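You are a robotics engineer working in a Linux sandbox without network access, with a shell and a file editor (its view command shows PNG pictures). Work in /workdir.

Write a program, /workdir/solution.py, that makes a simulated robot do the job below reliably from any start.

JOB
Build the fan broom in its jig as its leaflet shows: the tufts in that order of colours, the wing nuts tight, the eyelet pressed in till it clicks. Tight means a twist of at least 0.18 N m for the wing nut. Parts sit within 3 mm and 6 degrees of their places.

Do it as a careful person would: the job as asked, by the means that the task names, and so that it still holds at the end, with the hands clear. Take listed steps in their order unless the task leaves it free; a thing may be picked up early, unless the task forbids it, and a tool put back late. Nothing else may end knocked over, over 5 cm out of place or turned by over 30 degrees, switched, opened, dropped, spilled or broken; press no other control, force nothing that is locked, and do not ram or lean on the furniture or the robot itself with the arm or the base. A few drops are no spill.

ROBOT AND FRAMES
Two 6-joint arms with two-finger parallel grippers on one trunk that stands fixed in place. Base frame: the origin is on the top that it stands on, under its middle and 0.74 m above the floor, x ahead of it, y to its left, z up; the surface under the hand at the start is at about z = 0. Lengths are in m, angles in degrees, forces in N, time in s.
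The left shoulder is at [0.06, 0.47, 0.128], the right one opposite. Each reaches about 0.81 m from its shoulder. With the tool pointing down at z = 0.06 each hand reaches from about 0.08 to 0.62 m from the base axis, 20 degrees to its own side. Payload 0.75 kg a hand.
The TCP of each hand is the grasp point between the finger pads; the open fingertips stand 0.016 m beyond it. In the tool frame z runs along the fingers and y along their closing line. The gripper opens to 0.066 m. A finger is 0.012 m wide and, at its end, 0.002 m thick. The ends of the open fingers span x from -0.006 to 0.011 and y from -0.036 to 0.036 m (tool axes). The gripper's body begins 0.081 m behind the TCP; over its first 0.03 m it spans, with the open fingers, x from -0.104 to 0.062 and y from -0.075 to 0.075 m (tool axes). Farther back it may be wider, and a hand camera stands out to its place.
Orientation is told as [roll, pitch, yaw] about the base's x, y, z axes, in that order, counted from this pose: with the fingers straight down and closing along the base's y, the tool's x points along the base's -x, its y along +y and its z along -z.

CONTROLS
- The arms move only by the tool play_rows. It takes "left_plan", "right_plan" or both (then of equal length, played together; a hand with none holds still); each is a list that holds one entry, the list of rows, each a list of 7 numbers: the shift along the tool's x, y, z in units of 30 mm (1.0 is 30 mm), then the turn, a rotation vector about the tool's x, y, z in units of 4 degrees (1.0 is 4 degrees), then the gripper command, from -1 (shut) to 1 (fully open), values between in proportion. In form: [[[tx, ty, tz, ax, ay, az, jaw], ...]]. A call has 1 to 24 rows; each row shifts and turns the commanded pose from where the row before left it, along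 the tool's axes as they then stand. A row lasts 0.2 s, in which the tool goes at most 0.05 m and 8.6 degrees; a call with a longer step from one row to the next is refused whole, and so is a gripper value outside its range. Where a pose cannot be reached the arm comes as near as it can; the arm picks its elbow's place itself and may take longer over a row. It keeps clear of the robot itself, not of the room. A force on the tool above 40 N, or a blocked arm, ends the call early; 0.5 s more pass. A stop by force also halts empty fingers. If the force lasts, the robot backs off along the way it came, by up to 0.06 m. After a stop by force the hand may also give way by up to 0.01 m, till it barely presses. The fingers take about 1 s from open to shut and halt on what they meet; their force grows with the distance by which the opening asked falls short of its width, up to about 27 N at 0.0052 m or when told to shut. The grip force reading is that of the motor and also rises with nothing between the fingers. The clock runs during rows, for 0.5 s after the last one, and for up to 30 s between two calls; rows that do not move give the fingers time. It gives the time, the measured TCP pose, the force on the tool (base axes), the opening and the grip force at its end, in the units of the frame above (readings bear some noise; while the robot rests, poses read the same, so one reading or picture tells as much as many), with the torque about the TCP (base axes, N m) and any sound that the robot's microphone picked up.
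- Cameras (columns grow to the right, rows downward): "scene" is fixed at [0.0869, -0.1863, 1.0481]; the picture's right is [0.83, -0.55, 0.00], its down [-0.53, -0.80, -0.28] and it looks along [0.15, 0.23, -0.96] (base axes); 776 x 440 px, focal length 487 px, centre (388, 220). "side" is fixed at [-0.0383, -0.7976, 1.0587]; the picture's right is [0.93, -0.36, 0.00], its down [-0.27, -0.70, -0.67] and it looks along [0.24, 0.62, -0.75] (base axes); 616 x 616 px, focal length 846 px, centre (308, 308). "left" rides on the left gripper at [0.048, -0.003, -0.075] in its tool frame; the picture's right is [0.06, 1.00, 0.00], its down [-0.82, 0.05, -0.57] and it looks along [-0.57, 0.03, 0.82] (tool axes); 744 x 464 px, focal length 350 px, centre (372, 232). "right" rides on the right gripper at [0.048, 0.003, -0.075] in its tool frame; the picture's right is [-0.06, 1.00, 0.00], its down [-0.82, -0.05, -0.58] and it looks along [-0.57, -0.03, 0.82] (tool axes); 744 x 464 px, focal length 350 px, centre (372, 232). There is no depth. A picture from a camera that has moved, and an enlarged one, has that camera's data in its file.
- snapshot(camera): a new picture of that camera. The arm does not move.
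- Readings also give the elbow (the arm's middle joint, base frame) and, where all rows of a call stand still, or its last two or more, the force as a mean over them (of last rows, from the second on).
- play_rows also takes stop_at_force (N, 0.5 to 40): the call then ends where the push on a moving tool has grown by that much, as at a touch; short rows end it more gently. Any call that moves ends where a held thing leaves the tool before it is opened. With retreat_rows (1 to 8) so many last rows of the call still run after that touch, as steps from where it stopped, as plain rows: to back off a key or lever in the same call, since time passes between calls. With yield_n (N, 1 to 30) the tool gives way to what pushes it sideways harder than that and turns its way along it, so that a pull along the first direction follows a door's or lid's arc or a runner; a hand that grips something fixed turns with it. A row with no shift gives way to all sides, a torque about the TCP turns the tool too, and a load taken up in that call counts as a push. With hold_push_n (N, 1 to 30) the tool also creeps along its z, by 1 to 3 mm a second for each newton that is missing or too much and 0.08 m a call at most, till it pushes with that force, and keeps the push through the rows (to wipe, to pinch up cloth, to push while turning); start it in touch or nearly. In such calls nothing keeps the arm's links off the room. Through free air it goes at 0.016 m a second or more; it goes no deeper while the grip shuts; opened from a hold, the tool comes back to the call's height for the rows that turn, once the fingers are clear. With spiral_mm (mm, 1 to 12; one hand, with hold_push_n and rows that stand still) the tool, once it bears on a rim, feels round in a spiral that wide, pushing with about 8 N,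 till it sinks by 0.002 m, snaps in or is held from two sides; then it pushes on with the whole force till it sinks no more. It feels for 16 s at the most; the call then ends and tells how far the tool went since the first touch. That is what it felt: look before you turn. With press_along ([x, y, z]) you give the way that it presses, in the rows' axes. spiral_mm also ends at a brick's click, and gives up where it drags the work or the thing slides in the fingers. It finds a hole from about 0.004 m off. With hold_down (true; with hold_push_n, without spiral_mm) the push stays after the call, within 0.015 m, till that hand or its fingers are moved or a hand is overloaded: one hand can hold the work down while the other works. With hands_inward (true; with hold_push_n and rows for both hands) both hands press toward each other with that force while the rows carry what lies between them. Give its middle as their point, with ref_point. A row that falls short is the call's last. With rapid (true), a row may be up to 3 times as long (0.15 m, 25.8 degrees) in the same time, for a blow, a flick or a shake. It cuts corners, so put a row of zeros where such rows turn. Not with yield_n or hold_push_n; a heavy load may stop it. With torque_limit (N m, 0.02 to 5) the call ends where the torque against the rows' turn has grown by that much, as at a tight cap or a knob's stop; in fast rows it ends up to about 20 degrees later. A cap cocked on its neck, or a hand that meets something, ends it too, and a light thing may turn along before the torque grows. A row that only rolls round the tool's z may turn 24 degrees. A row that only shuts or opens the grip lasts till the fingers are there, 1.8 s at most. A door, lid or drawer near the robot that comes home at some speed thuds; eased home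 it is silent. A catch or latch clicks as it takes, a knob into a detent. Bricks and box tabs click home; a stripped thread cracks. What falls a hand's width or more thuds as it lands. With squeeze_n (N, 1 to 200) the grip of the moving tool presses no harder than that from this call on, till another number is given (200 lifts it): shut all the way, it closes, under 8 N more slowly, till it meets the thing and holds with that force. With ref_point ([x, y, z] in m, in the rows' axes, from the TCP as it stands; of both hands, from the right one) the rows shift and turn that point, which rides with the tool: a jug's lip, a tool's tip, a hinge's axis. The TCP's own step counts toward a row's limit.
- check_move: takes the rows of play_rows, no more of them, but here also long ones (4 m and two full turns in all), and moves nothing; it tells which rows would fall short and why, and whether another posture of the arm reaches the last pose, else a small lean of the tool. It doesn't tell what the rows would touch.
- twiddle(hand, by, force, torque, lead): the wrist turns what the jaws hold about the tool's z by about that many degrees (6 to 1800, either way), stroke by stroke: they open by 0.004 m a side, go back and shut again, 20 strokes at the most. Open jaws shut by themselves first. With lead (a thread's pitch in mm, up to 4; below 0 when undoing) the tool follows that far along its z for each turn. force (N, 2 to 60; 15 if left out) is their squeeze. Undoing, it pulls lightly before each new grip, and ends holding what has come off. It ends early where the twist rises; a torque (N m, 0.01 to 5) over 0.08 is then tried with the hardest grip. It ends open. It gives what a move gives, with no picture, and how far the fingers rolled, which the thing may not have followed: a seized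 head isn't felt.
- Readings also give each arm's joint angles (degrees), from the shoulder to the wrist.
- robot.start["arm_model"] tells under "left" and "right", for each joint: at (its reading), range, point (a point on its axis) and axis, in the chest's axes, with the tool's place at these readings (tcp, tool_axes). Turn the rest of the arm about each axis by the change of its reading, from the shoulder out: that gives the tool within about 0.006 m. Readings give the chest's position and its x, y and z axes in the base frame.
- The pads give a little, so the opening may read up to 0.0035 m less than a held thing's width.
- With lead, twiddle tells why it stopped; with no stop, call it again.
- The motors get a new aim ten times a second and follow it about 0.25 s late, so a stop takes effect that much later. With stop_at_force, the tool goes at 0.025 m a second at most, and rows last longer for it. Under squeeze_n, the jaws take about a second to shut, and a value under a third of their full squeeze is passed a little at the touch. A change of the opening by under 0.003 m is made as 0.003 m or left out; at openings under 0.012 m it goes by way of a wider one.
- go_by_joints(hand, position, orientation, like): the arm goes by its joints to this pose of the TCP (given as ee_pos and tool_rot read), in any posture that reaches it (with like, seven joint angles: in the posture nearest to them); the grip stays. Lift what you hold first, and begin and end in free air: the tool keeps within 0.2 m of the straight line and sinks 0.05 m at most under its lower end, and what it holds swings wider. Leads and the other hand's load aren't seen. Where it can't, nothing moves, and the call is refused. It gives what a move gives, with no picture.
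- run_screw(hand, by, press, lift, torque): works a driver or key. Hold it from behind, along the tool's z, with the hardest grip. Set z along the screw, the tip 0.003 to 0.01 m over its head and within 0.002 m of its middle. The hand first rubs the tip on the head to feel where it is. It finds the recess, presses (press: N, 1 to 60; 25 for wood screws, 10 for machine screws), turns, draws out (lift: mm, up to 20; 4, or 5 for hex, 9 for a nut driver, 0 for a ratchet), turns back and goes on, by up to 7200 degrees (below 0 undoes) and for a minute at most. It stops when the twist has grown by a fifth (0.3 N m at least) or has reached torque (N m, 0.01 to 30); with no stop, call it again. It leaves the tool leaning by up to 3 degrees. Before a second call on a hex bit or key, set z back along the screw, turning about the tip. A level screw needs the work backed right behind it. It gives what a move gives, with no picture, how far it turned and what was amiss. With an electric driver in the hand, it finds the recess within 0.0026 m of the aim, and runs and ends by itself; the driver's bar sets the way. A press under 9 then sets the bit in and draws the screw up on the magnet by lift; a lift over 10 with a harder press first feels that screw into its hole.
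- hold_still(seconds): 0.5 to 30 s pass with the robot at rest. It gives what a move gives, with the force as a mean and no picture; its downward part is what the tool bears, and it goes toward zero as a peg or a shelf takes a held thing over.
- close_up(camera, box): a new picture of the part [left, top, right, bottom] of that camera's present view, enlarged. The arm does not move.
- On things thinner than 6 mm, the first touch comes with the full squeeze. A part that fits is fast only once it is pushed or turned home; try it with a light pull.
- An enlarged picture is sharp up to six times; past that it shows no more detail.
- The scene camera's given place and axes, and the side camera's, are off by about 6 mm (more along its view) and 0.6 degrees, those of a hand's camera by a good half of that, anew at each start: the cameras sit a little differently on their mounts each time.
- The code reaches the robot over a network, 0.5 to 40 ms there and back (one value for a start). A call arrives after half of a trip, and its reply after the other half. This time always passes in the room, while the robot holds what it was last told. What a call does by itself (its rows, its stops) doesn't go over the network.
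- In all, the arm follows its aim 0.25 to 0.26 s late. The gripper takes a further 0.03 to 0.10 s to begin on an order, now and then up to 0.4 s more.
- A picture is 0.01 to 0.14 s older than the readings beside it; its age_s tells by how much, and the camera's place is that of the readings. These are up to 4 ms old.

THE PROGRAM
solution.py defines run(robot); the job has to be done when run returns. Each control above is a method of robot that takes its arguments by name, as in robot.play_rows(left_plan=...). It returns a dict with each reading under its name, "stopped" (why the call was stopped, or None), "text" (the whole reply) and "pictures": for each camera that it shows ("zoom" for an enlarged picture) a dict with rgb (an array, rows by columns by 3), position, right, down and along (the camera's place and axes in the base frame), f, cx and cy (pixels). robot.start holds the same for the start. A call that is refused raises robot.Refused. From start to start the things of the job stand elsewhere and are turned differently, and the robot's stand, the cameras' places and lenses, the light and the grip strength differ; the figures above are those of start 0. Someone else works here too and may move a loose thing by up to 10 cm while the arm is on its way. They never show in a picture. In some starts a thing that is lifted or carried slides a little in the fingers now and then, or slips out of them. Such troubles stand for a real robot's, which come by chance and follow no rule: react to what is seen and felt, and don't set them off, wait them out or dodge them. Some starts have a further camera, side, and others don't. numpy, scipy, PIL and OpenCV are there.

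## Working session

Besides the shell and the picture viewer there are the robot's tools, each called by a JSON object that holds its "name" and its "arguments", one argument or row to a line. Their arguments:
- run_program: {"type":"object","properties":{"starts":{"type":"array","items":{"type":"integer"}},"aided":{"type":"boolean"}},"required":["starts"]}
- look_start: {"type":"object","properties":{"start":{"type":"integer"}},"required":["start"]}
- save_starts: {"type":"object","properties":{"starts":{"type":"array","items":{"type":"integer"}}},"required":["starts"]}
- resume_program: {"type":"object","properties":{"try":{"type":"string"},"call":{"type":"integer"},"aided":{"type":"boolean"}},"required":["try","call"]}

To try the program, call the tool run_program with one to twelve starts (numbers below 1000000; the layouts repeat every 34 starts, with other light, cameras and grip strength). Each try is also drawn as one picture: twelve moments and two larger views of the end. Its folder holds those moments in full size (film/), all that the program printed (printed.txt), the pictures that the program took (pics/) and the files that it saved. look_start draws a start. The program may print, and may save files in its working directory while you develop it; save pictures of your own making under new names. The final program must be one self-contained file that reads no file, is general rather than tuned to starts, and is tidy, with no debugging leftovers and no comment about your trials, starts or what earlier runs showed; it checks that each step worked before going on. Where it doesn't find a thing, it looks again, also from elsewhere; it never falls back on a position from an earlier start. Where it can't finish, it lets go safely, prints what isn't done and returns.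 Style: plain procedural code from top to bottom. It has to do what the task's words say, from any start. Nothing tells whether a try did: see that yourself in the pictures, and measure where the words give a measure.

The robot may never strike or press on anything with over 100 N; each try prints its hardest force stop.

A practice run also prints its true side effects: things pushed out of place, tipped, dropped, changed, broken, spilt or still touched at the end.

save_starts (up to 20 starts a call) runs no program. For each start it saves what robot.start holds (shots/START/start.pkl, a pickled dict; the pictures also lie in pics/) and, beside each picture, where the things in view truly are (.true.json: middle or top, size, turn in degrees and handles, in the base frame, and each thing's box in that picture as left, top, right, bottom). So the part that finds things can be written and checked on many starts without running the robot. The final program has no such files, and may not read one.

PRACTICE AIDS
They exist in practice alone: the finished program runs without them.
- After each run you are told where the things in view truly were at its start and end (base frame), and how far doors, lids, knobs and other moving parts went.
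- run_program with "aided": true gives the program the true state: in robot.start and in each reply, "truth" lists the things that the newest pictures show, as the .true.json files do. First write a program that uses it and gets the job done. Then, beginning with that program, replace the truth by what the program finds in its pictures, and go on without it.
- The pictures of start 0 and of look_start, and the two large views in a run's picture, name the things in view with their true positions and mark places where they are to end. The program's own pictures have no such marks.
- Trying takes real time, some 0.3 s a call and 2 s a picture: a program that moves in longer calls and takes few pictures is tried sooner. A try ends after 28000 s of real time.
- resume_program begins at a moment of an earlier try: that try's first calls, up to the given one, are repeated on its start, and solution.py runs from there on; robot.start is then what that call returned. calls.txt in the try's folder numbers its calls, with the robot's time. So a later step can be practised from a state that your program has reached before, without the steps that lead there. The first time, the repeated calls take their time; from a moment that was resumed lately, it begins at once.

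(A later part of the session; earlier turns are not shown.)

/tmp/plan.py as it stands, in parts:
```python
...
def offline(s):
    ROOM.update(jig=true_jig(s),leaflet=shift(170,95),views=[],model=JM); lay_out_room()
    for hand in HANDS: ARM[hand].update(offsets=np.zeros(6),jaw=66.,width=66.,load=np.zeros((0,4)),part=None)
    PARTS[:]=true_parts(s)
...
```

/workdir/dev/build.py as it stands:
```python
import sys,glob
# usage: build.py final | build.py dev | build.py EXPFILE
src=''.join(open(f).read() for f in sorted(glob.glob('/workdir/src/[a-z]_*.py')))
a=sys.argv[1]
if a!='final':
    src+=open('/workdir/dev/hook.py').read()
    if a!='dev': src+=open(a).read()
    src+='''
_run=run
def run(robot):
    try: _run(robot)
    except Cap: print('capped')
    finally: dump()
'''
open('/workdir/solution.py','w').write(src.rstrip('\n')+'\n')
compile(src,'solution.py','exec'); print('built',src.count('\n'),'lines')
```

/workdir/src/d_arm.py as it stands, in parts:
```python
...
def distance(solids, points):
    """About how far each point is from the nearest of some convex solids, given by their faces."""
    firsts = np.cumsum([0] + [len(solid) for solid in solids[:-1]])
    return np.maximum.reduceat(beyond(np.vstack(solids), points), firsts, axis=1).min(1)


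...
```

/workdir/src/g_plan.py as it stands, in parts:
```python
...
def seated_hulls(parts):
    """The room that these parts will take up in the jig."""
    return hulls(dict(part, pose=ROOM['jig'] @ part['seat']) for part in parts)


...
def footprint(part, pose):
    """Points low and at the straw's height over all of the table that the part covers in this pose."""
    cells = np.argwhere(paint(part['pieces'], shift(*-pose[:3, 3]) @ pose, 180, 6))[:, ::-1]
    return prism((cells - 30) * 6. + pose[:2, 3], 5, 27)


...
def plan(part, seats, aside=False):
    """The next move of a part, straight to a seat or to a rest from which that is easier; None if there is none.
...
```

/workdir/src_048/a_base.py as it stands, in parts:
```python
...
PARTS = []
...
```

```bash
cd /workdir/dev; export OMP_NUM_THREADS=1; (timeout 560 python3 plan.py $(seq 0 16) > /tmp/p1.txt 2>&1 &) ; timeout 560 python3 plan.py $(seq 17 33) > /tmp/p2.txt 2>&1; sleep 5; cat /tmp/p1.txt /tmp/p2.txt
```

```text
0 t:l6 | . . . . . . . . . . . . . . .
1 | . . . . . . . . . . . n:r51(14,14)[17s]l17L2 . n:r28(30,45)*R1 .
2 t:l9 | . . . . . . . . . . . . . n:r54(19,19)r16R1 .
3 | . . . . . . . . . . . . . . .
4 t:l7 | . . . . . . . . . . . n:r49(4,4)r18R3 . . .
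5 | . . . . . . . . . . . . . . .
6 t:l9 n:l20w | . . . . . . . . . . . . . . .
7 | t:L6* . . . . . . . . . . . . . .
8 t:l7 | . . . . . . . . . . . n:l24(46,42)wR1 . . .
9 n:l19 | . . . . . . . . . . . . . . .
10 t:l6 | . . . . . . . . . . . n:r22(29,51)wR3 . . .
11 n:l20w | . . . . . . . . . . . . . . .
12 | . . . . . . . . . . . . . . .
17 t:l11 | . . . . . . . . . . . . . . .
18 t:l13* | . . . . . . . . . . . . . . .
19 | . . . . . . . c:r8L3 . . . n:l24(30,46)wL1 . . .
20 t:l9 | . . . . . . . . . . . . . . .
21 t:l6 | . . . . . . t:l10R5 . . . . . . . .
22 t:l6 | . . . . . . . . . . . . . . .
23 t:l6 | . . . . . . . . . . . . . . .
24 t:l9 | . . . . . . . . . . . . . . e:l12R1
25 t:l6 | . . . . . . . . . . . . . . .
26 n:r57(25,25) | . . . . . . . . . . . . . . .
27 t:l6 t:l13* | . . . . . . . . . . . . . . .
28 t:l7 | . . . . . . . . . . . . . n:r30(27,51)wR1 .
29 n:l20w | . . . . . . . c:r6L1 w:R12 w:R7 . n:r23(50,38)wL1 . . .
```

```bash
cd /workdir/dev; cat > /tmp/ov.py <<'EOF'
__name__='x'
exec(open('/workdir/dev/plan.py').read())
for s in range(34):
    offline(s); o=[]
    for i,p in enumerate(PARTS[1:],1):
        b=seated_hulls(PARTS[:i]); d=distance(b,footprint(p,p['pose'])).min()
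        if d<16: o.append((i,p['kind'][0],round(d)))
    print(s,o,end='; ')
EOF
OMP_NUM_THREADS=1 python3 /tmp/ov.py; cat /tmp/p1.txt /tmp/p2.txt | wc -l
```

```text
0 [(5, 't', -4)]; 1 []; 2 [(6, 't', 1)]; 3 []; 4 [(4, 't', 2)]; 5 []; 6 [(6, 't', -7), (12, 'n', -6)]; 7 []; 8 [(4, 't', 2)]; 9 [(11, 'n', -1)]; 10 [(5, 't', 8)]; 11 [(4, 't', 13), (12, 'n', -6)]; 12 []; 13 []; 14 [(2, 't', -7)]; 15 []; 16 [(4, 't', -7)]; 17 [(6, 't', -7)]; 18 [(5, 't', -7)]; 19 [(3, 't', 15)]; 20 [(6, 't', 1)]; 21 [(5, 't', -1)]; 22 [(5, 't', -4)]; 23 [(2, 't', -7)]; 24 [(4, 't', -6)]; 25 [(3, 't', 7)]; 26 []; 27 [(3, 't', 2), (4, 't', -6)]; 28 [(4, 't', -5)]; 29 [(12, 'n', -4)]; 30 [(3, 't', 6)]; 31 []; 32 [(2, 't', 0), (12, 'n', -6)]; 33 []; 26
```

```bash
cd /workdir; python3 dev/build.py dev
```

```text
built 2373 lines
```

{"name": "run_program", "arguments": {
  "starts": [1,6,32,42,44,48,55,60,63,36],
  "aided": true
}}

```text
start 1: the program ran to its end; ended at 1295 s after 2343 calls; force stops 1, the hardest at 46 N; side effects: none; picture: runs/049_start1/film.png
truly, at the start (base frame, m): green bound tuft middle [0.145, -0.019, 0.007], turned 112.0 degrees; red bound tuft middle [0.442, 0.343, 0.007], turned -90.0 degrees; yellow bound tuft middle [0.048, 0.223, 0.007], turned 96.0 degrees; blue bound tuft middle [0.389, 0.374, 0.007], turned -90.0 degrees; yellow bound tuft middle [0.557, 0.451, 0.007], turned -139.0 degrees; red bound tuft middle [0.152, 0.232, 0.007], turned 120.0 degrees; green bound tuft middle [0.25, 0.317, 0.007], turned -90.0 degrees; clamp bar middle [0.331, -0.403, 0.005], turned -138.0 degrees; washer middle [0.46, -0.105, 0.013], turned -90.0 degrees; washer middle [0.46, -0.16, 0.013], turned -90.0 degrees; washer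 middle [0.461, -0.199, 0.013], turned -88.0 degrees; wing nut middle [0.17, -0.174, 0.007], turned -84.0 degrees; wing nut middle [0.345, -0.171, 0.007], turned -161.0 degrees; wing nut middle [0.034, -0.109, 0.007], turned -168.0 degrees; hanging eyelet middle [0.558, -0.198, 0.011], turned -141.0 degrees; broom stock middle [0.335, -0.025, 0.033], turned -90.0 degrees
truly, at the end (base frame, m): green bound tuft middle [0.44, 0.106, 0.027], turned -125.0 degrees; red bound tuft middle [0.263, 0.124, 0.027], turned -65.0 degrees; yellow bound tuft middle [0.374, 0.135, 0.027], turned -102.0 degrees; blue bound tuft middle [0.336, 0.139, 0.027], turned -90.0 degrees; yellow bound tuft middle [0.3, 0.136, 0.027], turned -78.0 degrees; red bound tuft middle [0.409, 0.124, 0.027], turned -114.0 degrees; green bound tuft middle [0.232, 0.106, 0.027], turned -54.0 degrees; clamp bar middle [0.337, 0.048, 0.038], turned -91.0 degrees; washer middle [0.419, 0.037, 0.044], turned -79.0 degrees; washer middle [0.337, 0.045, 0.044], turned -106.0 degrees; washer middle [0.254, 0.039, 0.044], turned 171.0 degrees; wing nut middle [0.419, 0.036, 0.055], turned -88.0 degrees; wing nut middle [0.345, -0.171, 0.007], turned -161.0 degrees; wing nut middle [0.034, -0.109, 0.007], turned -168.0 degrees; hanging eyelet middle [0.558, -0.198, 0.011], turned -141.0 degrees; broom stock middle [0.335, -0.024, 0.033], turned -91.0 degrees
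capped

start 6: the program ran to its end; ended at 1848 s after 1853 calls; force stops 0; side effects: none; picture: runs/049_start6/film.png
truly, at the start (base frame, m): green bound tuft middle [0.357, 0.245, 0.007], turned -70.0 degrees; red bound tuft middle [0.504, 0.261, 0.007], turned 98.0 degrees; yellow bound tuft middle [0.191, 0.349, 0.007], turned -107.0 degrees; blue bound tuft middle [0.439, 0.324, 0.007], turned -90.0 degrees; yellow bound tuft middle [0.637, 0.382, 0.007], turned -44.0 degrees; red bound tuft middle [0.139, -0.059, 0.007], turned 135.0 degrees; green bound tuft middle [0.094, 0.118, 0.007], turned -12.0 degrees; clamp bar middle [0.361, -0.425, 0.005], turned -141.0 degrees; washer middle [0.51, -0.155, 0.013], turned -90.0 degrees; washer middle [0.51, -0.21, 0.013], turned -90.0 degrees; washer middle [0.51, -0.265, 0.013], turned -90.0 degrees; wing nut middle [0.275, -0.278, 0.007], turned -54.0 degrees; wing nut middle [0.248, 0.125, 0.007], turned 140.0 degrees; wing nut middle [0.15, -0.321, 0.007], turned 160.0 degrees; hanging eyelet middle [0.354, -0.24, 0.011], turned -128.0 degrees; broom stock middle [0.385, -0.075, 0.033], turned -90.0 degrees
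truly, at the end (base frame, m): green bound tuft middle [0.491, 0.056, 0.027], turned -125.0 degrees; red bound tuft middle [0.314, 0.074, 0.027], turned -66.0 degrees; yellow bound tuft middle [0.425, 0.086, 0.027], turned -103.0 degrees; blue bound tuft middle [0.386, 0.091, 0.027], turned -90.0 degrees; yellow bound tuft middle [0.349, 0.087, 0.027], turned -78.0 degrees; red bound tuft middle [0.46, 0.074, 0.027], turned -115.0 degrees; green bound tuft middle [0.281, 0.056, 0.027], turned -53.0 degrees; clamp bar middle [0.386, -0.002, 0.038], turned -90.0 degrees; washer middle [0.387, -0.005, 0.044], turned -118.0 degrees; washer middle [0.304, -0.011, 0.044], turned -103.0 degrees; washer middle [0.469, -0.013, 0.044], turned -114.0 degrees; wing nut middle [0.304, -0.012, 0.055], turned -148.0 degrees; wing nut middle [0.386, -0.006, 0.055], turned -167.0 degrees; wing nut middle [0.469, -0.014, 0.055], turned -162.0 degrees; hanging eyelet middle [0.354, -0.24, 0.011], turned -128.0 degrees; broom stock middle [0.385, -0.074, 0.033], turned -91.0 degrees
capped

start 32: the program ran to its end; ended at 1991 s after 2212 calls; force stops 1, the hardest at 40 N; side effects: none; picture: runs/049_start32/film.png
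truly, at the start (base frame, m): green bound tuft middle [0.227, 0.383, 0.007], turned -93.0 degrees; red bound tuft middle [0.458, 0.398, 0.007], turned -87.0 degrees; yellow bound tuft middle [0.11, -0.145, 0.007], turned 99.0 degrees; blue bound tuft middle [0.43, 0.193, 0.007], turned -113.0 degrees; yellow bound tuft middle [0.24, 0.125, 0.007], turned 6.0 degrees; red bound tuft middle [0.121, 0.325, 0.007], turned -119.0 degrees; green bound tuft middle [0.301, 0.32, 0.007], turned -99.0 degrees; clamp bar middle [0.38, -0.499, 0.005], turned -40.0 degrees; washer middle [0.46, -0.205, 0.013], turned -90.0 degrees; washer middle [0.46, -0.26, 0.013], turned -90.0 degrees; washer middle [0.46, -0.315, 0.013], turned -90.0 degrees; wing nut middle [0.38, -0.272, 0.007], turned 85.0 degrees; wing nut middle [0.174, 0.051, 0.007], turned 16.0 degrees; wing nut middle [0.154, -0.284, 0.007], turned 165.0 degrees; hanging eyelet middle [0.185, -0.176, 0.011], turned -64.0 degrees; broom stock middle [0.335, -0.125, 0.033], turned -90.0 degrees
truly, at the end (base frame, m): green bound tuft middle [0.236, 0.008, 0.031], turned -57.0 degrees; red bound tuft middle [0.413, 0.022, 0.031], turned -116.0 degrees; yellow bound tuft middle [0.375, 0.035, 0.03], turned -102.0 degrees; blue bound tuft middle [0.339, 0.039, 0.029], turned -91.0 degrees; yellow bound tuft middle [0.301, 0.035, 0.029], turned -78.0 degrees; red bound tuft middle [0.265, 0.024, 0.03], turned -66.0 degrees; green bound tuft middle [0.445, 0.003, 0.032], turned -128.0 degrees; clamp bar middle [0.337, -0.052, 0.047], turned -91.0 degrees; washer middle [0.42, -0.063, 0.053], turned -43.0 degrees; washer middle [0.255, -0.061, 0.053], turned -63.0 degrees; washer middle [0.337, -0.055, 0.053],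 turned -33.0 degrees; wing nut middle [0.42, -0.063, 0.065], turned 172.0 degrees; wing nut middle [0.217, 0.091, 0.006], turned 75.0 degrees; wing nut middle [0.337, -0.054, 0.064], turned -131.0 degrees; hanging eyelet middle [0.185, -0.176, 0.011], turned -64.0 degrees; top flange middle [0.325, -0.74, 0.009], turned -90.0 degrees
capped

start 42: the program ran to its end; ended at 1993 s after 1943 calls; force stops 0; side effects: none; picture: runs/049_start42/film.png
truly, at the start (base frame, m): green bound tuft middle [0.135, 0.081, 0.007], turned 62.0 degrees; red bound tuft middle [0.443, 0.274, 0.007], turned -90.0 degrees; yellow bound tuft middle [0.15, 0.321, 0.007], turned 90.0 degrees; blue bound tuft middle [0.361, 0.325, 0.007], turned -74.0 degrees; yellow bound tuft middle [0.566, 0.254, 0.007], turned -94.0 degrees; red bound tuft middle [0.413, 0.14, 0.007], turned -5.0 degrees; green bound tuft middle [0.259, 0.251, 0.007], turned -106.0 degrees; clamp bar middle [0.288, -0.45, 0.005], turned -50.0 degrees; washer middle [0.46, -0.205, 0.013], turned -90.0 degrees; washer middle [0.46, -0.26, 0.013], turned -90.0 degrees; washer middle [0.463, -0.309, 0.013], turned -89.0 degrees; wing nut middle [0.061, -0.111, 0.007], turned 177.0 degrees; wing nut middle [0.189, -0.095, 0.007], turned -177.0 degrees; wing nut middle [0.194, -0.227, 0.007], turned -87.0 degrees; hanging eyelet middle [0.139, -0.126, 0.011], turned 72.0 degrees; broom stock middle [0.335, -0.125, 0.033], turned -90.0 degrees
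truly, at the end (base frame, m): green bound tuft middle [0.231, 0.005, 0.027], turned -53.0 degrees; red bound tuft middle [0.41, 0.026, 0.027], turned -114.0 degrees; yellow bound tuft middle [0.372, 0.036, 0.027], turned -101.0 degrees; blue bound tuft middle [0.335, 0.039, 0.027], turned -89.0 degrees; yellow bound tuft middle [0.298, 0.035, 0.027], turned -77.0 degrees; red bound tuft middle [0.263, 0.024, 0.027], turned -65.0 degrees; green bound tuft middle [0.444, 0.004, 0.027], turned -129.0 degrees; clamp bar middle [0.336, -0.052, 0.038], turned -91.0 degrees; washer middle [0.254, -0.061, 0.044], turned -75.0 degrees; washer middle [0.336, -0.055, 0.044], turned -77.0 degrees; washer middle [0.418, -0.063, 0.044], turned -16.0 degrees; wing nut middle [0.061, -0.111, 0.007], turned 177.0 degrees; wing nut middle [0.419, -0.064, 0.055], turned -9.0 degrees; wing nut middle [0.336, -0.055, 0.055], turned 180.0 degrees; hanging eyelet middle [0.139, -0.126, 0.011], turned 72.0 degrees; broom stock middle [0.335, -0.123, 0.033], turned -91.0 degrees
capped

start 44: the program ran to its end; ended at 1902 s after 1765 calls; force stops 0; side effects: br nut2 is still touched; picture: runs/049_start44/film.png
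truly, at the start (base frame, m): green bound tuft middle [0.307, 0.355, 0.007], turned -106.0 degrees; red bound tuft middle [0.509, 0.325, 0.007], turned -94.0 degrees; yellow bound tuft middle [0.136, -0.041, 0.007], turned 58.0 degrees; blue bound tuft middle [0.437, 0.296, 0.007], turned -89.0 degrees; yellow bound tuft middle [0.606, 0.321, 0.007], turned -118.0 degrees; red bound tuft middle [0.209, 0.395, 0.007], turned -98.0 degrees; green bound tuft middle [0.186, 0.18, 0.007], turned -39.0 degrees; clamp bar middle [0.248, -0.391, 0.005], turned 89.0 degrees; washer middle [0.512, -0.168, 0.013], turned -86.0 degrees; washer middle [0.513, -0.225, 0.013], turned -89.0 degrees; washer middle [0.512, -0.264, 0.013], turned -86.0 degrees; wing nut middle [0.245, -0.055, 0.007], turned -178.0 degrees; wing nut middle [0.459, -0.393, 0.007], turned -166.0 degrees; wing nut middle [0.573, -0.288, 0.007], turned 16.0 degrees; hanging eyelet middle [0.23, -0.206, 0.011], turned 79.0 degrees; broom stock middle [0.385, -0.075, 0.033], turned -90.0 degrees
truly, at the end (base frame, m): green bound tuft middle [0.492, 0.055, 0.027], turned -126.0 degrees; red bound tuft middle [0.314, 0.074, 0.027], turned -66.0 degrees; yellow bound tuft middle [0.424, 0.086, 0.027], turned -102.0 degrees; blue bound tuft middle [0.386, 0.09, 0.027], turned -90.0 degrees; yellow bound tuft middle [0.349, 0.085, 0.027], turned -78.0 degrees; red bound tuft middle [0.46, 0.074, 0.027], turned -115.0 degrees; green bound tuft middle [0.282, 0.056, 0.027], turned -54.0 degrees; clamp bar middle [0.386, -0.002, 0.038], turned -91.0 degrees; washer middle [0.304, -0.011, 0.044], turned -113.0 degrees; washer middle [0.468, -0.013, 0.044], turned 52.0 degrees; washer middle [0.387, -0.005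, 0.044], turned -90.0 degrees; wing nut middle [0.469, -0.014, 0.055], turned -6.0 degrees; wing nut middle [0.386, -0.006, 0.055], turned -166.0 degrees; wing nut middle [0.303, -0.012, 0.057], turned 8.0 degrees; hanging eyelet middle [0.23, -0.206, 0.011], turned 79.0 degrees; broom stock middle [0.385, -0.074, 0.033], turned -91.0 degrees
capped

start 48: the program ran to its end; ended at 2061 s after 1981 calls; force stops 0; side effects: none; picture: runs/049_start48/film.png
truly, at the start (base frame, m): green bound tuft middle [0.281, 0.324, 0.007], turned -90.0 degrees; red bound tuft middle [0.418, 0.304, 0.007], turned -76.0 degrees; yellow bound tuft middle [0.023, 0.142, 0.007], turned -61.0 degrees; blue bound tuft middle [0.62, 0.399, 0.007], turned -84.0 degrees; yellow bound tuft middle [0.376, 0.171, 0.007], turned -178.0 degrees; red bound tuft middle [0.148, 0.318, 0.007], turned -100.0 degrees; green bound tuft middle [0.34, 0.305, 0.007], turned -89.0 degrees; clamp bar middle [0.067, -0.153, 0.005], turned -63.0 degrees; washer middle [0.46, -0.155, 0.013], turned -90.0 degrees; washer middle [0.462, -0.194, 0.013], turned -87.0 degrees; washer middle [0.461, -0.249, 0.013], turned -84.0 degrees; wing nut middle [0.341, -0.227, 0.007], turned 136.0 degrees; wing nut middle [0.15, 0.029, 0.007], turned -130.0 degrees; wing nut middle [0.293, -0.466, 0.007], turned 92.0 degrees; hanging eyelet middle [0.534, -0.295, 0.011], turned -178.0 degrees; top flange middle [0.325, -0.69, 0.009], turned -90.0 degrees
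truly, at the end (base frame, m): green bound tuft middle [0.441, 0.053, 0.027], turned -127.0 degrees; red bound tuft middle [0.407, 0.073, 0.027], turned -114.0 degrees; yellow bound tuft middle [0.371, 0.084, 0.027], turned -101.0 degrees; blue bound tuft middle [0.334, 0.088, 0.027], turned -90.0 degrees; yellow bound tuft middle [0.297, 0.083, 0.027], turned -77.0 degrees; red bound tuft middle [0.26, 0.072, 0.027], turned -64.0 degrees; green bound tuft middle [0.229, 0.053, 0.027], turned -53.0 degrees; clamp bar middle [0.334, -0.004, 0.038], turned -90.0 degrees; washer middle [0.252, -0.014, 0.044], turned -149.0 degrees; washer middle [0.335, -0.006, 0.044], turned -1.0 degrees; washer middle [0.418, -0.014, 0.044], turned -114.0 degrees; wing nut middle [0.334, -0.24, 0.006], turned 100.0 degrees; wing nut middle [0.335, -0.008, 0.055], turned 31.0 degrees; wing nut middle [0.417, -0.015, 0.055], turned 172.0 degrees; hanging eyelet middle [0.534, -0.295, 0.011], turned -178.0 degrees; broom stock middle [0.335, -0.076, 0.033], turned -90.0 degrees
capped

start 55: the program ran to its end; ended at 1840 s after 1818 calls; force stops 0; side effects: none; picture: runs/049_start55/film.png
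truly, at the start (base frame, m): green bound tuft middle [0.387, 0.137, 0.007], turned 178.0 degrees; red bound tuft middle [0.474, 0.281, 0.007], turned -90.0 degrees; yellow bound tuft middle [0.17, 0.278, 0.007], turned -69.0 degrees; blue bound tuft middle [0.153, 0.017, 0.007], turned -75.0 degrees; yellow bound tuft middle [0.562, 0.259, 0.007], turned -85.0 degrees; red bound tuft middle [0.296, 0.259, 0.007], turned -87.0 degrees; green bound tuft middle [0.382, 0.298, 0.007], turned -86.0 degrees; clamp bar middle [0.302, -0.418, 0.005], turned 128.0 degrees; washer middle [0.51, -0.205, 0.013], turned -90.0 degrees; washer middle [0.51, -0.26, 0.013], turned -90.0 degrees; washer middle [0.51, -0.315, 0.013], turned -90.0 degrees; wing nut middle [0.468, -0.325, 0.007], turned 72.0 degrees; wing nut middle [0.543, -0.109, 0.007], turned 10.0 degrees; wing nut middle [0.229, -0.268, 0.007], turned -35.0 degrees; hanging eyelet middle [0.241, -0.117, 0.011], turned 97.0 degrees; broom stock middle [0.385, -0.125, 0.033], turned -90.0 degrees
truly, at the end (base frame, m): green bound tuft middle [0.49, 0.003, 0.027], turned -126.0 degrees; red bound tuft middle [0.313, 0.023, 0.027], turned -67.0 degrees; yellow bound tuft middle [0.423, 0.034, 0.027], turned -103.0 degrees; blue bound tuft middle [0.385, 0.037, 0.027], turned -90.0 degrees; yellow bound tuft middle [0.348, 0.034, 0.027], turned -78.0 degrees; red bound tuft middle [0.459, 0.021, 0.027], turned -115.0 degrees; green bound tuft middle [0.282, 0.005, 0.027], turned -55.0 degrees; clamp bar middle [0.385, -0.054, 0.038], turned -90.0 degrees; washer middle [0.386, -0.057, 0.044], turned 146.0 degrees; washer middle [0.303, -0.063, 0.044], turned -119.0 degrees; washer middle [0.468, -0.065,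 0.044], turned -110.0 degrees; wing nut middle [0.385, -0.058, 0.055], turned -84.0 degrees; wing nut middle [0.468, -0.065, 0.055], turned 171.0 degrees; wing nut middle [0.303, -0.064, 0.055], turned 81.0 degrees; hanging eyelet middle [0.241, -0.117, 0.011], turned 97.0 degrees; broom stock middle [0.385, -0.126, 0.033], turned -90.0 degrees
capped

start 60: the program ran to its end; ended at 1941 s after 1988 calls; force stops 0; side effects: none; picture: runs/049_start60/film.png
truly, at the start (base frame, m): green bound tuft middle [0.331, 0.339, 0.007], turned -88.0 degrees; red bound tuft middle [0.493, 0.324, 0.007], turned -90.0 degrees; yellow bound tuft middle [0.241, 0.241, 0.007], turned -90.0 degrees; blue bound tuft middle [0.439, 0.333, 0.007], turned -90.0 degrees; yellow bound tuft middle [0.654, 0.376, 0.007], turned -58.0 degrees; red bound tuft middle [0.055, 0.184, 0.007], turned 132.0 degrees; green bound tuft middle [0.385, 0.324, 0.007], turned -90.0 degrees; clamp bar middle [0.353, -0.369, 0.005], turned 92.0 degrees; washer middle [0.51, -0.155, 0.013], turned -90.0 degrees; washer middle [0.51, -0.21, 0.013], turned -90.0 degrees; washer middle [0.508, -0.262, 0.013], turned -92.0 degrees; wing nut middle [0.176, 0.004, 0.007], turned -102.0 degrees; wing nut middle [0.086, -0.271, 0.007], turned -43.0 degrees; wing nut middle [0.533, -0.033, 0.007], turned 86.0 degrees; hanging eyelet middle [0.566, -0.227, 0.011], turned 135.0 degrees; top flange middle [0.375, -0.69, 0.009], turned -90.0 degrees
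truly, at the end (base frame, m): green bound tuft middle [0.279, 0.053, 0.027], turned -53.0 degrees; red bound tuft middle [0.457, 0.074, 0.027], turned -114.0 degrees; yellow bound tuft middle [0.346, 0.084, 0.027], turned -77.0 degrees; blue bound tuft middle [0.383, 0.089, 0.027], turned -89.0 degrees; yellow bound tuft middle [0.422, 0.086, 0.027], turned -102.0 degrees; red bound tuft middle [0.311, 0.072, 0.027], turned -66.0 degrees; green bound tuft middle [0.489, 0.056, 0.027], turned -125.0 degrees; clamp bar middle [0.385, -0.003, 0.038], turned -90.0 degrees; washer middle [0.385, -0.007, 0.044], turned -121.0 degrees; washer middle [0.467, -0.014, 0.044], turned -106.0 degrees; washer middle [0.302, -0.014, 0.044], turned -105.0 degrees; wing nut middle [0.302, -0.015, 0.055], turned 101.0 degrees; wing nut middle [0.467, -0.015, 0.055], turned 1.0 degrees; wing nut middle [0.384, -0.007, 0.055], turned -157.0 degrees; hanging eyelet middle [0.566, -0.227, 0.011], turned 135.0 degrees; broom stock middle [0.384, -0.075, 0.033], turned -90.0 degrees
capped

start 63: the program ran to its end; ended at 1955 s after 2582 calls; force stops 0; side effects: none; picture: runs/049_start63/film.png
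truly, at the start (base frame, m): green bound tuft middle [0.331, 0.424, 0.007], turned -90.0 degrees; red bound tuft middle [0.511, 0.531, 0.007], turned -76.0 degrees; yellow bound tuft middle [0.045, 0.22, 0.007], turned 113.0 degrees; blue bound tuft middle [0.502, 0.34, 0.007], turned -80.0 degrees; yellow bound tuft middle [0.614, 0.435, 0.007], turned -80.0 degrees; red bound tuft middle [0.186, 0.356, 0.007], turned -97.0 degrees; green bound tuft middle [0.418, 0.392, 0.007], turned -97.0 degrees; clamp bar middle [0.439, -0.373, 0.005], turned 5.0 degrees; washer middle [0.51, -0.055, 0.013], turned -90.0 degrees; washer middle [0.508, -0.114, 0.013], turned -94.0 degrees; washer middle [0.51, -0.165, 0.013], turned -90.0 degrees; wing nut middle [0.211, 0.207, 0.007], turned -143.0 degrees; wing nut middle [0.285, -0.148, 0.007], turned -4.0 degrees; wing nut middle [0.076, -0.065, 0.007], turned -86.0 degrees; hanging eyelet middle [0.139, -0.052, 0.011], turned 153.0 degrees; broom stock middle [0.385, 0.025, 0.033], turned -90.0 degrees
truly, at the end (base frame, m): green bound tuft middle [0.49, 0.156, 0.027], turned -125.0 degrees; red bound tuft middle [0.315, 0.175, 0.027], turned -66.0 degrees; yellow bound tuft middle [0.35, 0.186, 0.027], turned -78.0 degrees; blue bound tuft middle [0.388, 0.189, 0.027], turned -91.0 degrees; yellow bound tuft middle [0.425, 0.185, 0.027], turned -103.0 degrees; red bound tuft middle [0.459, 0.174, 0.027], turned -114.0 degrees; green bound tuft middle [0.283, 0.157, 0.027], turned -54.0 degrees; clamp bar middle [0.387, 0.098, 0.038], turned -91.0 degrees; washer middle [0.387, 0.095, 0.044], turned -100.0 degrees; washer middle [0.304, 0.088, 0.044], turned -93.0 degrees; washer middle [0.469, 0.087, 0.044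], turned -129.0 degrees; wing nut middle [0.386, 0.094, 0.055], turned 53.0 degrees; wing nut middle [0.304, 0.088, 0.055], turned 68.0 degrees; wing nut middle [0.469, 0.086, 0.055], turned -27.0 degrees; hanging eyelet middle [0.094, -0.033, 0.011], turned 20.0 degrees; broom stock middle [0.385, 0.026, 0.033], turned -91.0 degrees
capped

start 36: the program ran to its end; ended at 2862 s after 3686 calls; force stops 0; side effects: none; picture: runs/049_start36/film.png
truly, at the start (base frame, m): green bound tuft middle [0.165, -0.012, 0.007], turned 71.0 degrees; red bound tuft middle [0.493, 0.324, 0.007], turned -90.0 degrees; yellow bound tuft middle [0.097, 0.236, 0.007], turned 90.0 degrees; blue bound tuft middle [0.433, 0.265, 0.007], turned -90.0 degrees; yellow bound tuft middle [0.625, 0.323, 0.007], turned 162.0 degrees; red bound tuft middle [0.246, 0.441, 0.007], turned -149.0 degrees; green bound tuft middle [0.302, 0.213, 0.007], turned -22.0 degrees; clamp bar middle [0.273, -0.304, 0.005], turned -78.0 degrees; washer middle [0.51, -0.155, 0.013], turned -90.0 degrees; washer middle [0.51, -0.21, 0.013], turned -90.0 degrees; washer middle [0.51, -0.265, 0.013], turned -90.0 degrees; wing nut middle [0.125, -0.24, 0.007], turned 68.0 degrees; wing nut middle [0.547, -0.071, 0.007], turned 90.0 degrees; wing nut middle [0.127, -0.144, 0.007], turned -175.0 degrees; hanging eyelet middle [0.435, -0.304, 0.011], turned 136.0 degrees; broom stock middle [0.385, -0.075, 0.033], turned -90.0 degrees
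truly, at the end (base frame, m): green bound tuft middle [0.491, 0.053, 0.027], turned -126.0 degrees; red bound tuft middle [0.459, 0.071, 0.027], turned -115.0 degrees; yellow bound tuft middle [0.423, 0.083, 0.027], turned -102.0 degrees; blue bound tuft middle [0.386, 0.087, 0.027], turned -89.0 degrees; yellow bound tuft middle [0.349, 0.084, 0.027], turned -78.0 degrees; red bound tuft middle [0.314, 0.072, 0.027], turned -66.0 degrees; green bound tuft middle [0.281, 0.054, 0.027], turned -53.0 degrees; clamp bar middle [0.386, -0.005, 0.039], turned -90.0 degrees; washer middle [0.468, -0.016, 0.044], turned -106.0 degrees; washer middle [0.386, -0.008, 0.044], turned -89.0 degrees; washer middle [0.502, -0.063, 0.008], turned 21.0 degrees; wing nut middle [0.125, -0.24, 0.007], turned 68.0 degrees; wing nut middle [0.547, -0.071, 0.007], turned 90.0 degrees; wing nut middle [0.127, -0.144, 0.007], turned -175.0 degrees; hanging eyelet middle [0.435, -0.304, 0.011], turned 136.0 degrees; top flange middle [0.375, -0.69, 0.009], turned -90.0 degrees
capped
```

```bash
cd /workdir; MAX=1100 python3 dev/sum.py 49; grep -h KEYS runs/049_start1/log.txt; tail -qn1 runs/049_*/log.txt
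```

```text
== 1 S BL@23+ YL@34+ YL@45+ RL@56+ RL@67+ GL@78+ GL@89+ cR@104~+ wR@118[ the force on the tool pa]+ wR@132+ wR@146+ nr(17)@160 nL@165+T nr(27)@187? nr(28)@188{fingers missed nut} nwr(31)@190{fingers missed nut} nl(32)@192{fingers missed nut} nr(31)@194{fingers missed nut} nl(37)@196{fingers missed nut} nr(34)@198{fingers missed nut} nwr(35)@200{fingers missed nut} nr(39)@202{fingers missed nut} nwr(41)@204{fingers missed nut} nr(39)@206{fingers missed nut}{capped} real 2705 s
== 6 S Gl@28 nwl(20)@33{nut was not where it had been seen}SI nl(27)@40 BL@45+ YL@56+ YL@67~+ RL@78+ RL@89+ GL@102+ GL@115+ cR@128+ wR@144+ wR@160+ wR@176+ nr(18)@192 nR@197+T nR@223+T nwr(19)@249 nR@254+T{capped} real 4542 s
== 32 S Yl@25 nwr(27)@30{fingers missed nut} nwl(26)@32? nwl(36)@33{fingers missed nut} nwl(42)@35? nwl(24)@36[ the force on the tool pa]{fingers missed nut} BL@38+ YL@49+ YR@60+ RL@71+ RL@82+ GL@95+ GL@108+ cR@121+ wR@135+ wR@149+ wR@163+ nwr(21)@177~ nR@182+T nr(17)@204? nr(16)@205 nR@210+T nwr(26)@232? nwl(30)@233u{nut sits askew in fingers}[ the arm was blocked (han]{left arm did not get there: stopped in row}[ the arm was blocked (han]{left arm did not get there: stopped in row}[ the arm was blocked (han]{left arm did not get there: stopped in row}[ the arm was blocked (han]{left arm did not get there: stopped in row}SI nwl(69)@245{nut was not where it had been seen}{time} real 4904 s
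== 36 S Gl@28 BL@33+ YL@44+ YL@55+ RL@66+ RL@77+ GL@90+ GL@103+ cR@116+ wR@132+ wR@148{right arm did not get there: stopped in ro}SI wR@156+ wR@172{washer was not where it had been seen}s!{washer was not found}s!{washer was not found}s!{washer was not found}s!{washer was not found}s!{washer was not found}{capped} real 4150 s
== 42 S Rl@21 BL@26+ YL@37+ YL@48+ RL@59+ RL@70+ GL@81+ GL@92+ cR@105~+ wR@119+ wR@133+ wR@147+ nwr(20)@161 nR@166+{[6,4.2]}>{[6,3.2]}>{[6,2.7]}>T{[6,2.7]}L>{[4,2.2]}>T{[4,2.0]}L>{[4,2.0]}>T{[4,2.2]}L>T nr(16)@280 nR@285+T{time} real 4901 s
== 44 S Gl@25 BL@30+ YL@41+ YL@52- YL@61+ RL@72+ Rl@83 RL@88+ GL@101+ GL@114+ cR@127~+ wR@143+ wR@159+ wR@175+ nwr(22)@191 nR@196+T nr(17)@222 nR@227+T nr(16)@253 nR@258+{time} real 4908 s
== 48 S Yl@138 BL@143+ YL@154+ YL@165+ RR(20)@176{red tuft was not where it had been seen}SI RL@186~~+ RL@197+ GL@210+ GL@223+ cR@236~+ wR@250+ wR@264+ wR@278+ nr(17)@292 nR@297+T nl(17)@319 nR@324+T nwr(23)@346{fingers missed nut} nwr(23)@348? nwr(43)@349{fingers missed nut} nwr(48)@351{fingers missed nut} nwr(51)@353{fingers missed nut} nwr(50)@355{fingers missed nut}{capped} real 4561 s
== 55 S Gl@24 BL@29+ YL@40+ YL@51- YL@60+ RL@71+ RL@82+ GL@95+ GR@108+ cR@119~x+{[1,5.5]}> wR@147x+ wR@166+ wR@178+ nwr(21)@190 nR@195+T nr(17)@215 nR@220+T nwr(20)@240? nwr(20)@241{right arm did not get there: stopped in ro}SI nr(26)@246 nR@251+T{capped} real 4685 s
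== 60 S nr(60)@24 BL@29+ YL@40+ YL@51~+ RL@62+ RL@73+ GL@84+ GL@99+ cR@112+ wR@126+ wR@140+ wR@154+ nwr(23)@168#####{fingers missed nut} nwr(25)@170? nwr(26)@171 nR@176+t!T nl(17)@202{fingers missed nut} nr(17)@204? nl(26)@205 nR@210+T nr(17)@234? nr(17)@235 nR@240+T{capped} real 4856 s
== 63 S nl(20)@20 BL@25+ YL@36+ YL@47+ RL@58+ RL@69+ GL@80+ GL@95+ cr@110 cL@115+ wR@131x+ wR@152~x+ wR@173+{no plan ([75, -61, 7], -87, 90) cpu 21.4}{nut lies where no hand can take it}SI nr(52)@191 nr(17)@196{right arm did not get there: stopped in ro}SI nL@208+T nL@234+T nr(16)@260? nr(16)@261 nL@266+T{time} real 4903 s
[49 t64 p13] KEYS ['stopped', 'text', '4.00 times; it has an f, cx and cy of its own', 'truth', 'pictures']
[2343 t1295 p208] real 2705 s, in calls 2412 s
[2212 t1976 p270] real 4904 s, in calls 4260 s
[3686 t2862 p1473] real 4150 s, in calls 3742 s
[1943 t1993 p309] real 4901 s, in calls 4604 s
[1765 t1902 p276] real 4908 s, in calls 4566 s
[1981 t2061 p357] real 4561 s, in calls 3946 s
[1818 t1840 p269] real 4685 s, in calls 4388 s
[1853 t1848 p280] real 4542 s, in calls 4231 s
[1988 t1941 p262] real 4856 s, in calls 4525 s
[2582 t1955 p286] real 4903 s, in calls 4573 s
```

```bash
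cd /workdir/dev; for s in 1 48 32 60; do echo "== $s"; python3 miss.py 49 $s | cut -c1-260; done
```

```text
== 1
[1331 t677 p160] nut ([171, -174, 7], -85, 90) right rest [150. -56.] w36/50 lean 34,45 cost 17  =>  True width 34.5 cpu 3.6
      set [ 169.8 -176.     6.2] low3.1 w50.0 | set [ 169.6 -176.5    5.8] low2.8 w50.0 | tou [ 169.2 -175.9    3.9] low0.7 w50.3 | rel [ 169.1 -175.9    3.9] low0.8 w50.3 | jaw [ 169.1 -176.     3.9] low0.8 w34.5
[1676 t1004 p188] nut ([347, -172, 7], -162, 90) right rest [150. -56.] w36/50 lean 35,45 cost 28  =>  TROUBLE the fingers missed the nut
      set [ 346.  -169.2    9.8] low6.7 w49.8 | set [ 346.1 -169.     9.7] low6.5 w49.5 | set [ 346.  -168.9    9.5] low6.2 w49.5 | tou [ 346.  -168.9    9.5] low6.2 w49.5 | rel [ 345.5 -168.9    9.4] low5.9 w50.0
[1747 t1032 p190] nut ([346, -172, 7], -162, 90) right rest [150. -56.] w10/16 lean 32,47 cost 31  =>  TROUBLE the fingers missed the nut
      set [ 333.1 -172.8   10.4] low5.9 w15.8 | set [ 333.1 -172.8   10.4] low5.9 w15.8 | set [ 333.2 -172.6   10.4] low5.9 w15.5 | tou [ 333.4 -172.6   10.3] low5.8 w15.2 | rel [ 333.1 -172.7   10.3] low5.7 w15.8
[1818 t1055 p192] nut ([346, -172, 7], -162, 90) left rest [ 70. 104.] w36/50 lean 35,45 cost 32  =>  TROUBLE the fingers missed the nut
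      set [ 347.6 -170.6    9. ] low5.7 w50.5 | set [ 347.5 -170.7    9. ] low5.8 w50.5 | set [ 347.6 -170.9    8.9] low5.7 w50.5 | tou [ 347.4 -171.4    8.6] low5.4 w50.5 | rel [ 347.2 -170.9    9.2] low6.0 w50.5
[1890 t1085 p194] nut ([348, -172, 7], -162, 90) right rest [150. -56.] w36/50 lean 30,45 cost 31  =>  TROUBLE the fingers missed the nut
      set [ 346.4 -167.7   10.4] low7.7 w49.3 | set [ 346.5 -167.6   10.1] low7.2 w49.0 | set [ 346.5 -167.6   10.1] low7.2 w49.0 | tou [ 346.6 -167.5   10. ] low7.1 w48.8 | rel [ 346.2 -167.5   10. ] low7.0 w49.5
[1962 t1114 p196] nut ([346, -172, 7], -162, 90) left rest [ 70. 104.] w36/50 lean 35,45 cost 37  =>  TROUBLE the fingers missed the nut
      set [ 348.9 -170.2    9.9] low6.6 w50.5 | set [ 348.9 -170.5    9.6] low6.3 w50.5 | set [ 349.  -170.6    9.4] low6.1 w50.5 | tou [ 348.9 -170.7    9. ] low5.7 w50.5 | rel [ 348.8 -170.8    8.7] low5.3 w50.5
[2035 t1147 p198] nut ([348, -172, 7], -162, 90) right rest [150. -56.] w36/50 lean 29,50 cost 34  =>  TROUBLE the fingers missed the nut
      set [ 345.6 -168.7   11.2] low8.4 w49.0 | set [ 345.6 -168.6   11. ] low8.2 w49.0 | set [ 345.6 -168.6   11. ] low8.1 w48.8 | tou [ 345.6 -168.5   10.9] low8.0 w48.8 | rel [ 345.3 -168.4   11.2] low8.2 w49.8
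[2108 t1179 p200] nut ([347, -172, 7], -162, 90) right rest [150. -56.] w10/16 lean 32,47 cost 35  =>  TROUBLE the fingers missed the nut
      set [ 332.6 -172.5   10.9] low6.3 w16.3 | set [ 332.7 -172.5   10.9] low6.4 w16.0 | set [ 332.7 -172.4   10.9] low6.3 w16.0 | tou [ 332.7 -172.    10.9] low6.3 w16.0 | rel [ 332.3 -172.3   10.9] low6.3 w16.5
[2179 t1209 p202] nut ([346, -172, 7], -162, 90) right rest [150. -56.] w36/42 lean 30,45 cost 39  =>  TROUBLE the fingers missed the nut
      set [ 345.9 -168.6    8.4] low5.7 w41.5 | set [ 346.  -168.6    8.3] low5.6 w41.3 | set [ 345.9 -168.6    8.3] low5.6 w41.3 | tou [ 346.  -168.6    8.3] low5.6 w41.3 | rel [ 345.8 -168.5    8.4] low5.7 w41.8
[2252 t1239 p204] nut ([346, -172, 7], -162, 90) right rest [150. -56.] w10/16 lean 19,56 cost 41  =>  TROUBLE the fingers missed the nut
      rel [ 358.2 -161.4   20.1] low18.4 w16.8
[2326 t1270 p206] nut ([347, -172, 7], -162, 90) right rest [150. -56.] w36/50 lean 29,50 cost 39  =>  TROUBLE the fingers missed the nut
      set [ 346.4 -169.3   10.8] low8.0 w49.8 | set [ 346.5 -169.2   10.5] low7.5 w49.5 | set [ 346.5 -169.2   10.5] low7.5 w49.5 | tou [ 346.6 -169.2   10.5] low7.5 w49.5 | rel [ 346.4 -169.1   10.5] low7.4 w50.0
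== 48
[1303 t1209 p292] nut ([293, -466, 7], 92, 90) right rest [ 530. -486.] w36/50 lean 34,45 cost 17  =>  True width 34.6 cpu 3.5
      set [ 294.1 -468.7    4.6] low1.6 w49.8 | tou [ 294.8 -467.9    2.8] low-0.1 w49.8 | tou [ 294.9 -467.9    2.5] low-0.4 w49.8 | rel [ 294.9 -467.9    2.7] low-0.3 w49.8 | jaw [ 295.1 -468.     2.7] low-0.2 w34.6
[1652 t1539 p319] nut ([151, 27, 7], -129, 90) left rest [ 170. -186.] w36/50 lean 34,45 cost 17  =>  True width 34.6 cpu 2.5
      set [145.8  26.8   8.2] low5.2 w50.5 | tou [146.3  27.3   5.5] low2.5 w50.5 | tou [146.2  27.2   5.5] low2.5 w50.7 | rel [146.5  27.2   5.6] low2.6 w50.5 | jaw [146.8  26.1   6.3] low3.3 w34.6
[1882 t1870 p346] nut ([338, -229, 7], 136, 90) right rest [ 530. -466.] w10/16 lean 36,43 cost 23  =>  TROUBLE the fingers missed the nut
      tou [ 348.4 -233.     5.3] low0.5 w16.9 | tou [ 348.4 -233.     5.2] low0.4 w16.9 | rel [ 348.4 -233.1    5.4] low0.6 w16.9 | jaw [ 348.6 -233.     5.5] low2.4 w0.0 | jaw [ 348.5 -233.1    5.8] low2.6 w0.0
[1906 t1910 p349] nut ([330, -239, 6], 100, 65) right rest [ 470. -466.] w10/16 lean 50,47 cost 43  =>  TROUBLE the fingers missed the nut
      set [ 331.  -225.9   16.6] low12.5 w15.8 | set [ 330.9 -225.8   16.6] low12.4 w15.8 | set [ 330.9 -225.9   16.5] low12.3 w16.0 | tou [ 330.9 -225.9   16.5] low12.3 w16.0 | rel [ 330.9 -226.1   16.8] low12.6 w16.0
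[1924 t1940 p351] nut ([331, -239, 6], 100, 65) right rest [ 470. -466.] w10/16 lean 50,47 cost 48  =>  TROUBLE the fingers missed the nut
      set [ 331.  -225.5   16.9] low12.8 w16.5 | set [ 331.  -225.4   16.9] low12.8 w16.5 | set [ 331.  -225.4   16.9] low12.8 w16.5 | tou [ 331.1 -225.4   16.9] low12.8 w16.5 | rel [ 331.1 -225.6   17.2] low13.1 w16.7
[1942 t1972 p353] nut ([331, -239, 6], 100, 65) right rest [ 530. -466.] w10/16 lean 39,56 cost 51  =>  TROUBLE the fingers missed the nut
      set [ 331.7 -225.7   16.9] low13.5 w15.8 | set [ 331.8 -225.7   16.8] low13.3 w15.8 | set [ 331.8 -225.7   16.8] low13.3 w15.8 | tou [ 331.8 -225.7   16.8] low13.3 w15.8 | rel [ 331.9 -226.    17.1] low13.6 w16.0
[1963 t2018 p355] nut ([331, -239, 6], 100, 65) right rest [ 470. -466.] w10/16 lean 36,58 cost 50  =>  TROUBLE the fingers missed the nut
      set [ 332.1 -227.9    8.6] low3.6 w16.9 | set [ 332.1 -228.     8.5] low3.5 w16.9 | tou [ 332.3 -227.9    8.2] low3.3 w16.9 | rel [ 332.4 -228.     8.4] low3.5 w16.9 | jaw [ 332.5 -228.     8.4] low5.3 w0.0
== 32
[121 t133 p30] nut ([179, 53, 7], 16, 90) right rest [ 530. -454.] w10/16 lean 30,46 cost 27  =>  TROUBLE the fingers missed the nut
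      clo [166.2  45.7  12. ] low9.4 w16.0 | set [165.9  45.7   8.7] low6.1 w16.0 | tou [166.1  46.9   7.9] low5.3 w16.0 | rel [165.9  46.8   7.9] low5.3 w16.0 | jaw [166.1  47.3   8.2] low5.6 w0.0
[319 t180 p33] nut ([180, 52, 6], 2, 65) left rest [  50. -154.] w10/16 lean 41,59 cost 36  =>  TROUBLE the fingers missed the nut
      clo [167.5  48.4  14.8] low9.7 w16.0 | set [167.3  49.3  11. ] low5.9 w16.0 | tou [167.   49.5   8.1] low3.0 w16.0 | rel [167.   49.4   7.9] low2.8 w16.0 | jaw [165.9  48.6   9.3] low5.8 w0.0
[593 t222 p36] nut ([180, 57, 7], 11, 90) left rest [  50. -194.] w10/16 lean 19,56 cost 24  =>  TROUBLE the fingers missed the nut
      set [168.8  49.9   4.1] low2.2 w16.6 | tou [168.7  49.9   4. ] low2.2 w16.4 | rel [168.6  49.9   3.9] low2.1 w16.6 | jaw [168.9  48.4   8.5] low6.8 w0.0 | jaw [168.9  48.4   8.5] low6.8 w0.0
[1430 t873 p177] nut ([383, -272, 7], 84, 90) right rest [ 330. -534.] w10/16 lean 40,42 cost 21  =>  True width 8.4 cpu 4.7
      set [ 389.  -260.3    4.9] low1.6 w16.8 | tou [ 388.8 -260.3    2.4] low-0.9 w16.8 | tou [ 388.8 -260.3    2.3] low-1.0 w16.6 | rel [ 388.8 -260.2    2.3] low-0.9 w16.8 | jaw [ 388.8 -260.3    2.4] low-0.8 w8.4
[1668 t1201 p205] nut ([159, -282, 7], 165, 90) right rest [ 530. -514.] w36/50 lean 34,45 cost 16  =>  True width 34.4 cpu 2.4
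      set [ 160.1 -278.6    6.7] low3.9 w49.8 | tou [ 159.8 -278.7    4.5] low1.6 w49.6 | tou [ 159.8 -278.7    4.5] low1.5 w49.6 | rel [ 159.8 -278.7    4.5] low1.5 w49.6 | jaw [ 159.9 -278.5    4.6] low1.7 w34.4
[1983 t1535 p233] nut ([174, 58, 6], 0, 65) left rest [  90. -214.] w10/16 lean 39,56 cost 30  =>  TROUBLE the nut sits askew in the finge
      set [163.9  52.2   7.4] low4.1 w16.0 | set [165.   52.    8.6] low5.3 w16.0 | tou [164.9  52.2   5.5] low2.2 w16.0 | rel [164.9  52.2   5.5] low2.2 w16.0 | jaw [164.7  52.1   5.5] low2.2 w9.0
[2152 t1682 p245] nut ([221, 91, 6], 75, 65) left rest [170. 136.] w10/16 lean 40,17 cost 69  =>  TROUBLE the nut was not where it had be
      
== 60
[78 t71 p24] nut ([536, -31, 7], 86, 90) right rest [ 190. -171.] w36/50 lean 35,35 cost 60  =>  True width 34.5 cpu 2.7
      set [544.6 -28.    6.7] low3.5 w50.0 | set [544.5 -28.2   6.5] low3.4 w50.0 | tou [545.3 -27.2   4.8] low1.4 w50.0 | rel [545.  -27.1   5.1] low1.7 w50.0 | jaw [545.1 -26.9   5.3] low2.0 w34.5
[876 t751 p168] nut ([85, -266, 7], -44, 90) right rest [ 530. -461.] w10/16 lean 25,56 cost 23  =>  TROUBLE the fingers missed the nut
      rel [  74.9 -261.5   10.7] low8.4 w16.0
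[997 t792 p171] nut ([88, -271, 7], -44, 90) right rest [ 350. -461.] w10/16 lean 24,46 cost 26  =>  True width 8.3 cpu 4.3
      set [  76.2 -266.5    5.3] low3.1 w17.0 | tou [  75.4 -265.     3. ] low0.8 w17.7 | tou [  75.3 -264.8    2.9] low0.7 w18.2 | rel [  75.3 -265.4    3.1] low0.9 w17.3 | jaw [  75.5 -265.6    3.3] low1.1 w8.5
[1284 t1196 p202] nut ([189, -160, 7], -180, 90) left rest [ 110. -161.] w36/50 lean 40,40 cost 17  =>  TROUBLE the fingers missed the nut
      set [ 185.9 -153.9    5.5] low2.1 w49.8 | set [ 187.  -154.8    6.3] low2.8 w49.8 | tou [ 186.8 -156.     5.4] low1.8 w49.8 | rel [ 187.6 -156.8    7.6] low3.8 w49.8 | jaw [ 189.2 -160.5   14.3] low10.9 w9.5
[1329 t1244 p205] nut ([183, -152, 6], -154, 65) left rest [  50. -181.] w36/50 lean 50,44 cost 26  =>  True width 34.5 cpu 2.4
      set [ 183.6 -151.     6.8] low2.7 w50.0 | tou [ 183.  -151.2    6.6] low2.4 w50.0 | tou [ 182.5 -152.4    6.6] low2.5 w50.0 | rel [ 182.5 -152.6    6.6] low2.4 w50.0 | jaw [ 182.9 -153.6    8. ] low4.0 w34.5
[1746 t1610 p235] nut ([177, 4, 7], -103, 90) right rest [ 150. -141.] w36/50 lean 35,45 cost 17  =>  True width 34.5 cpu 3.5
      set [174.7   5.3   5. ] low1.9 w49.5 | tou [174.7   4.3   2.4] low-0.7 w49.5 | tou [174.7   4.3   2.4] low-0.7 w49.5 | rel [174.2   4.2   2.5] low-0.5 w49.5 | jaw [174.    4.    2.8] low-0.2 w34.5
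```

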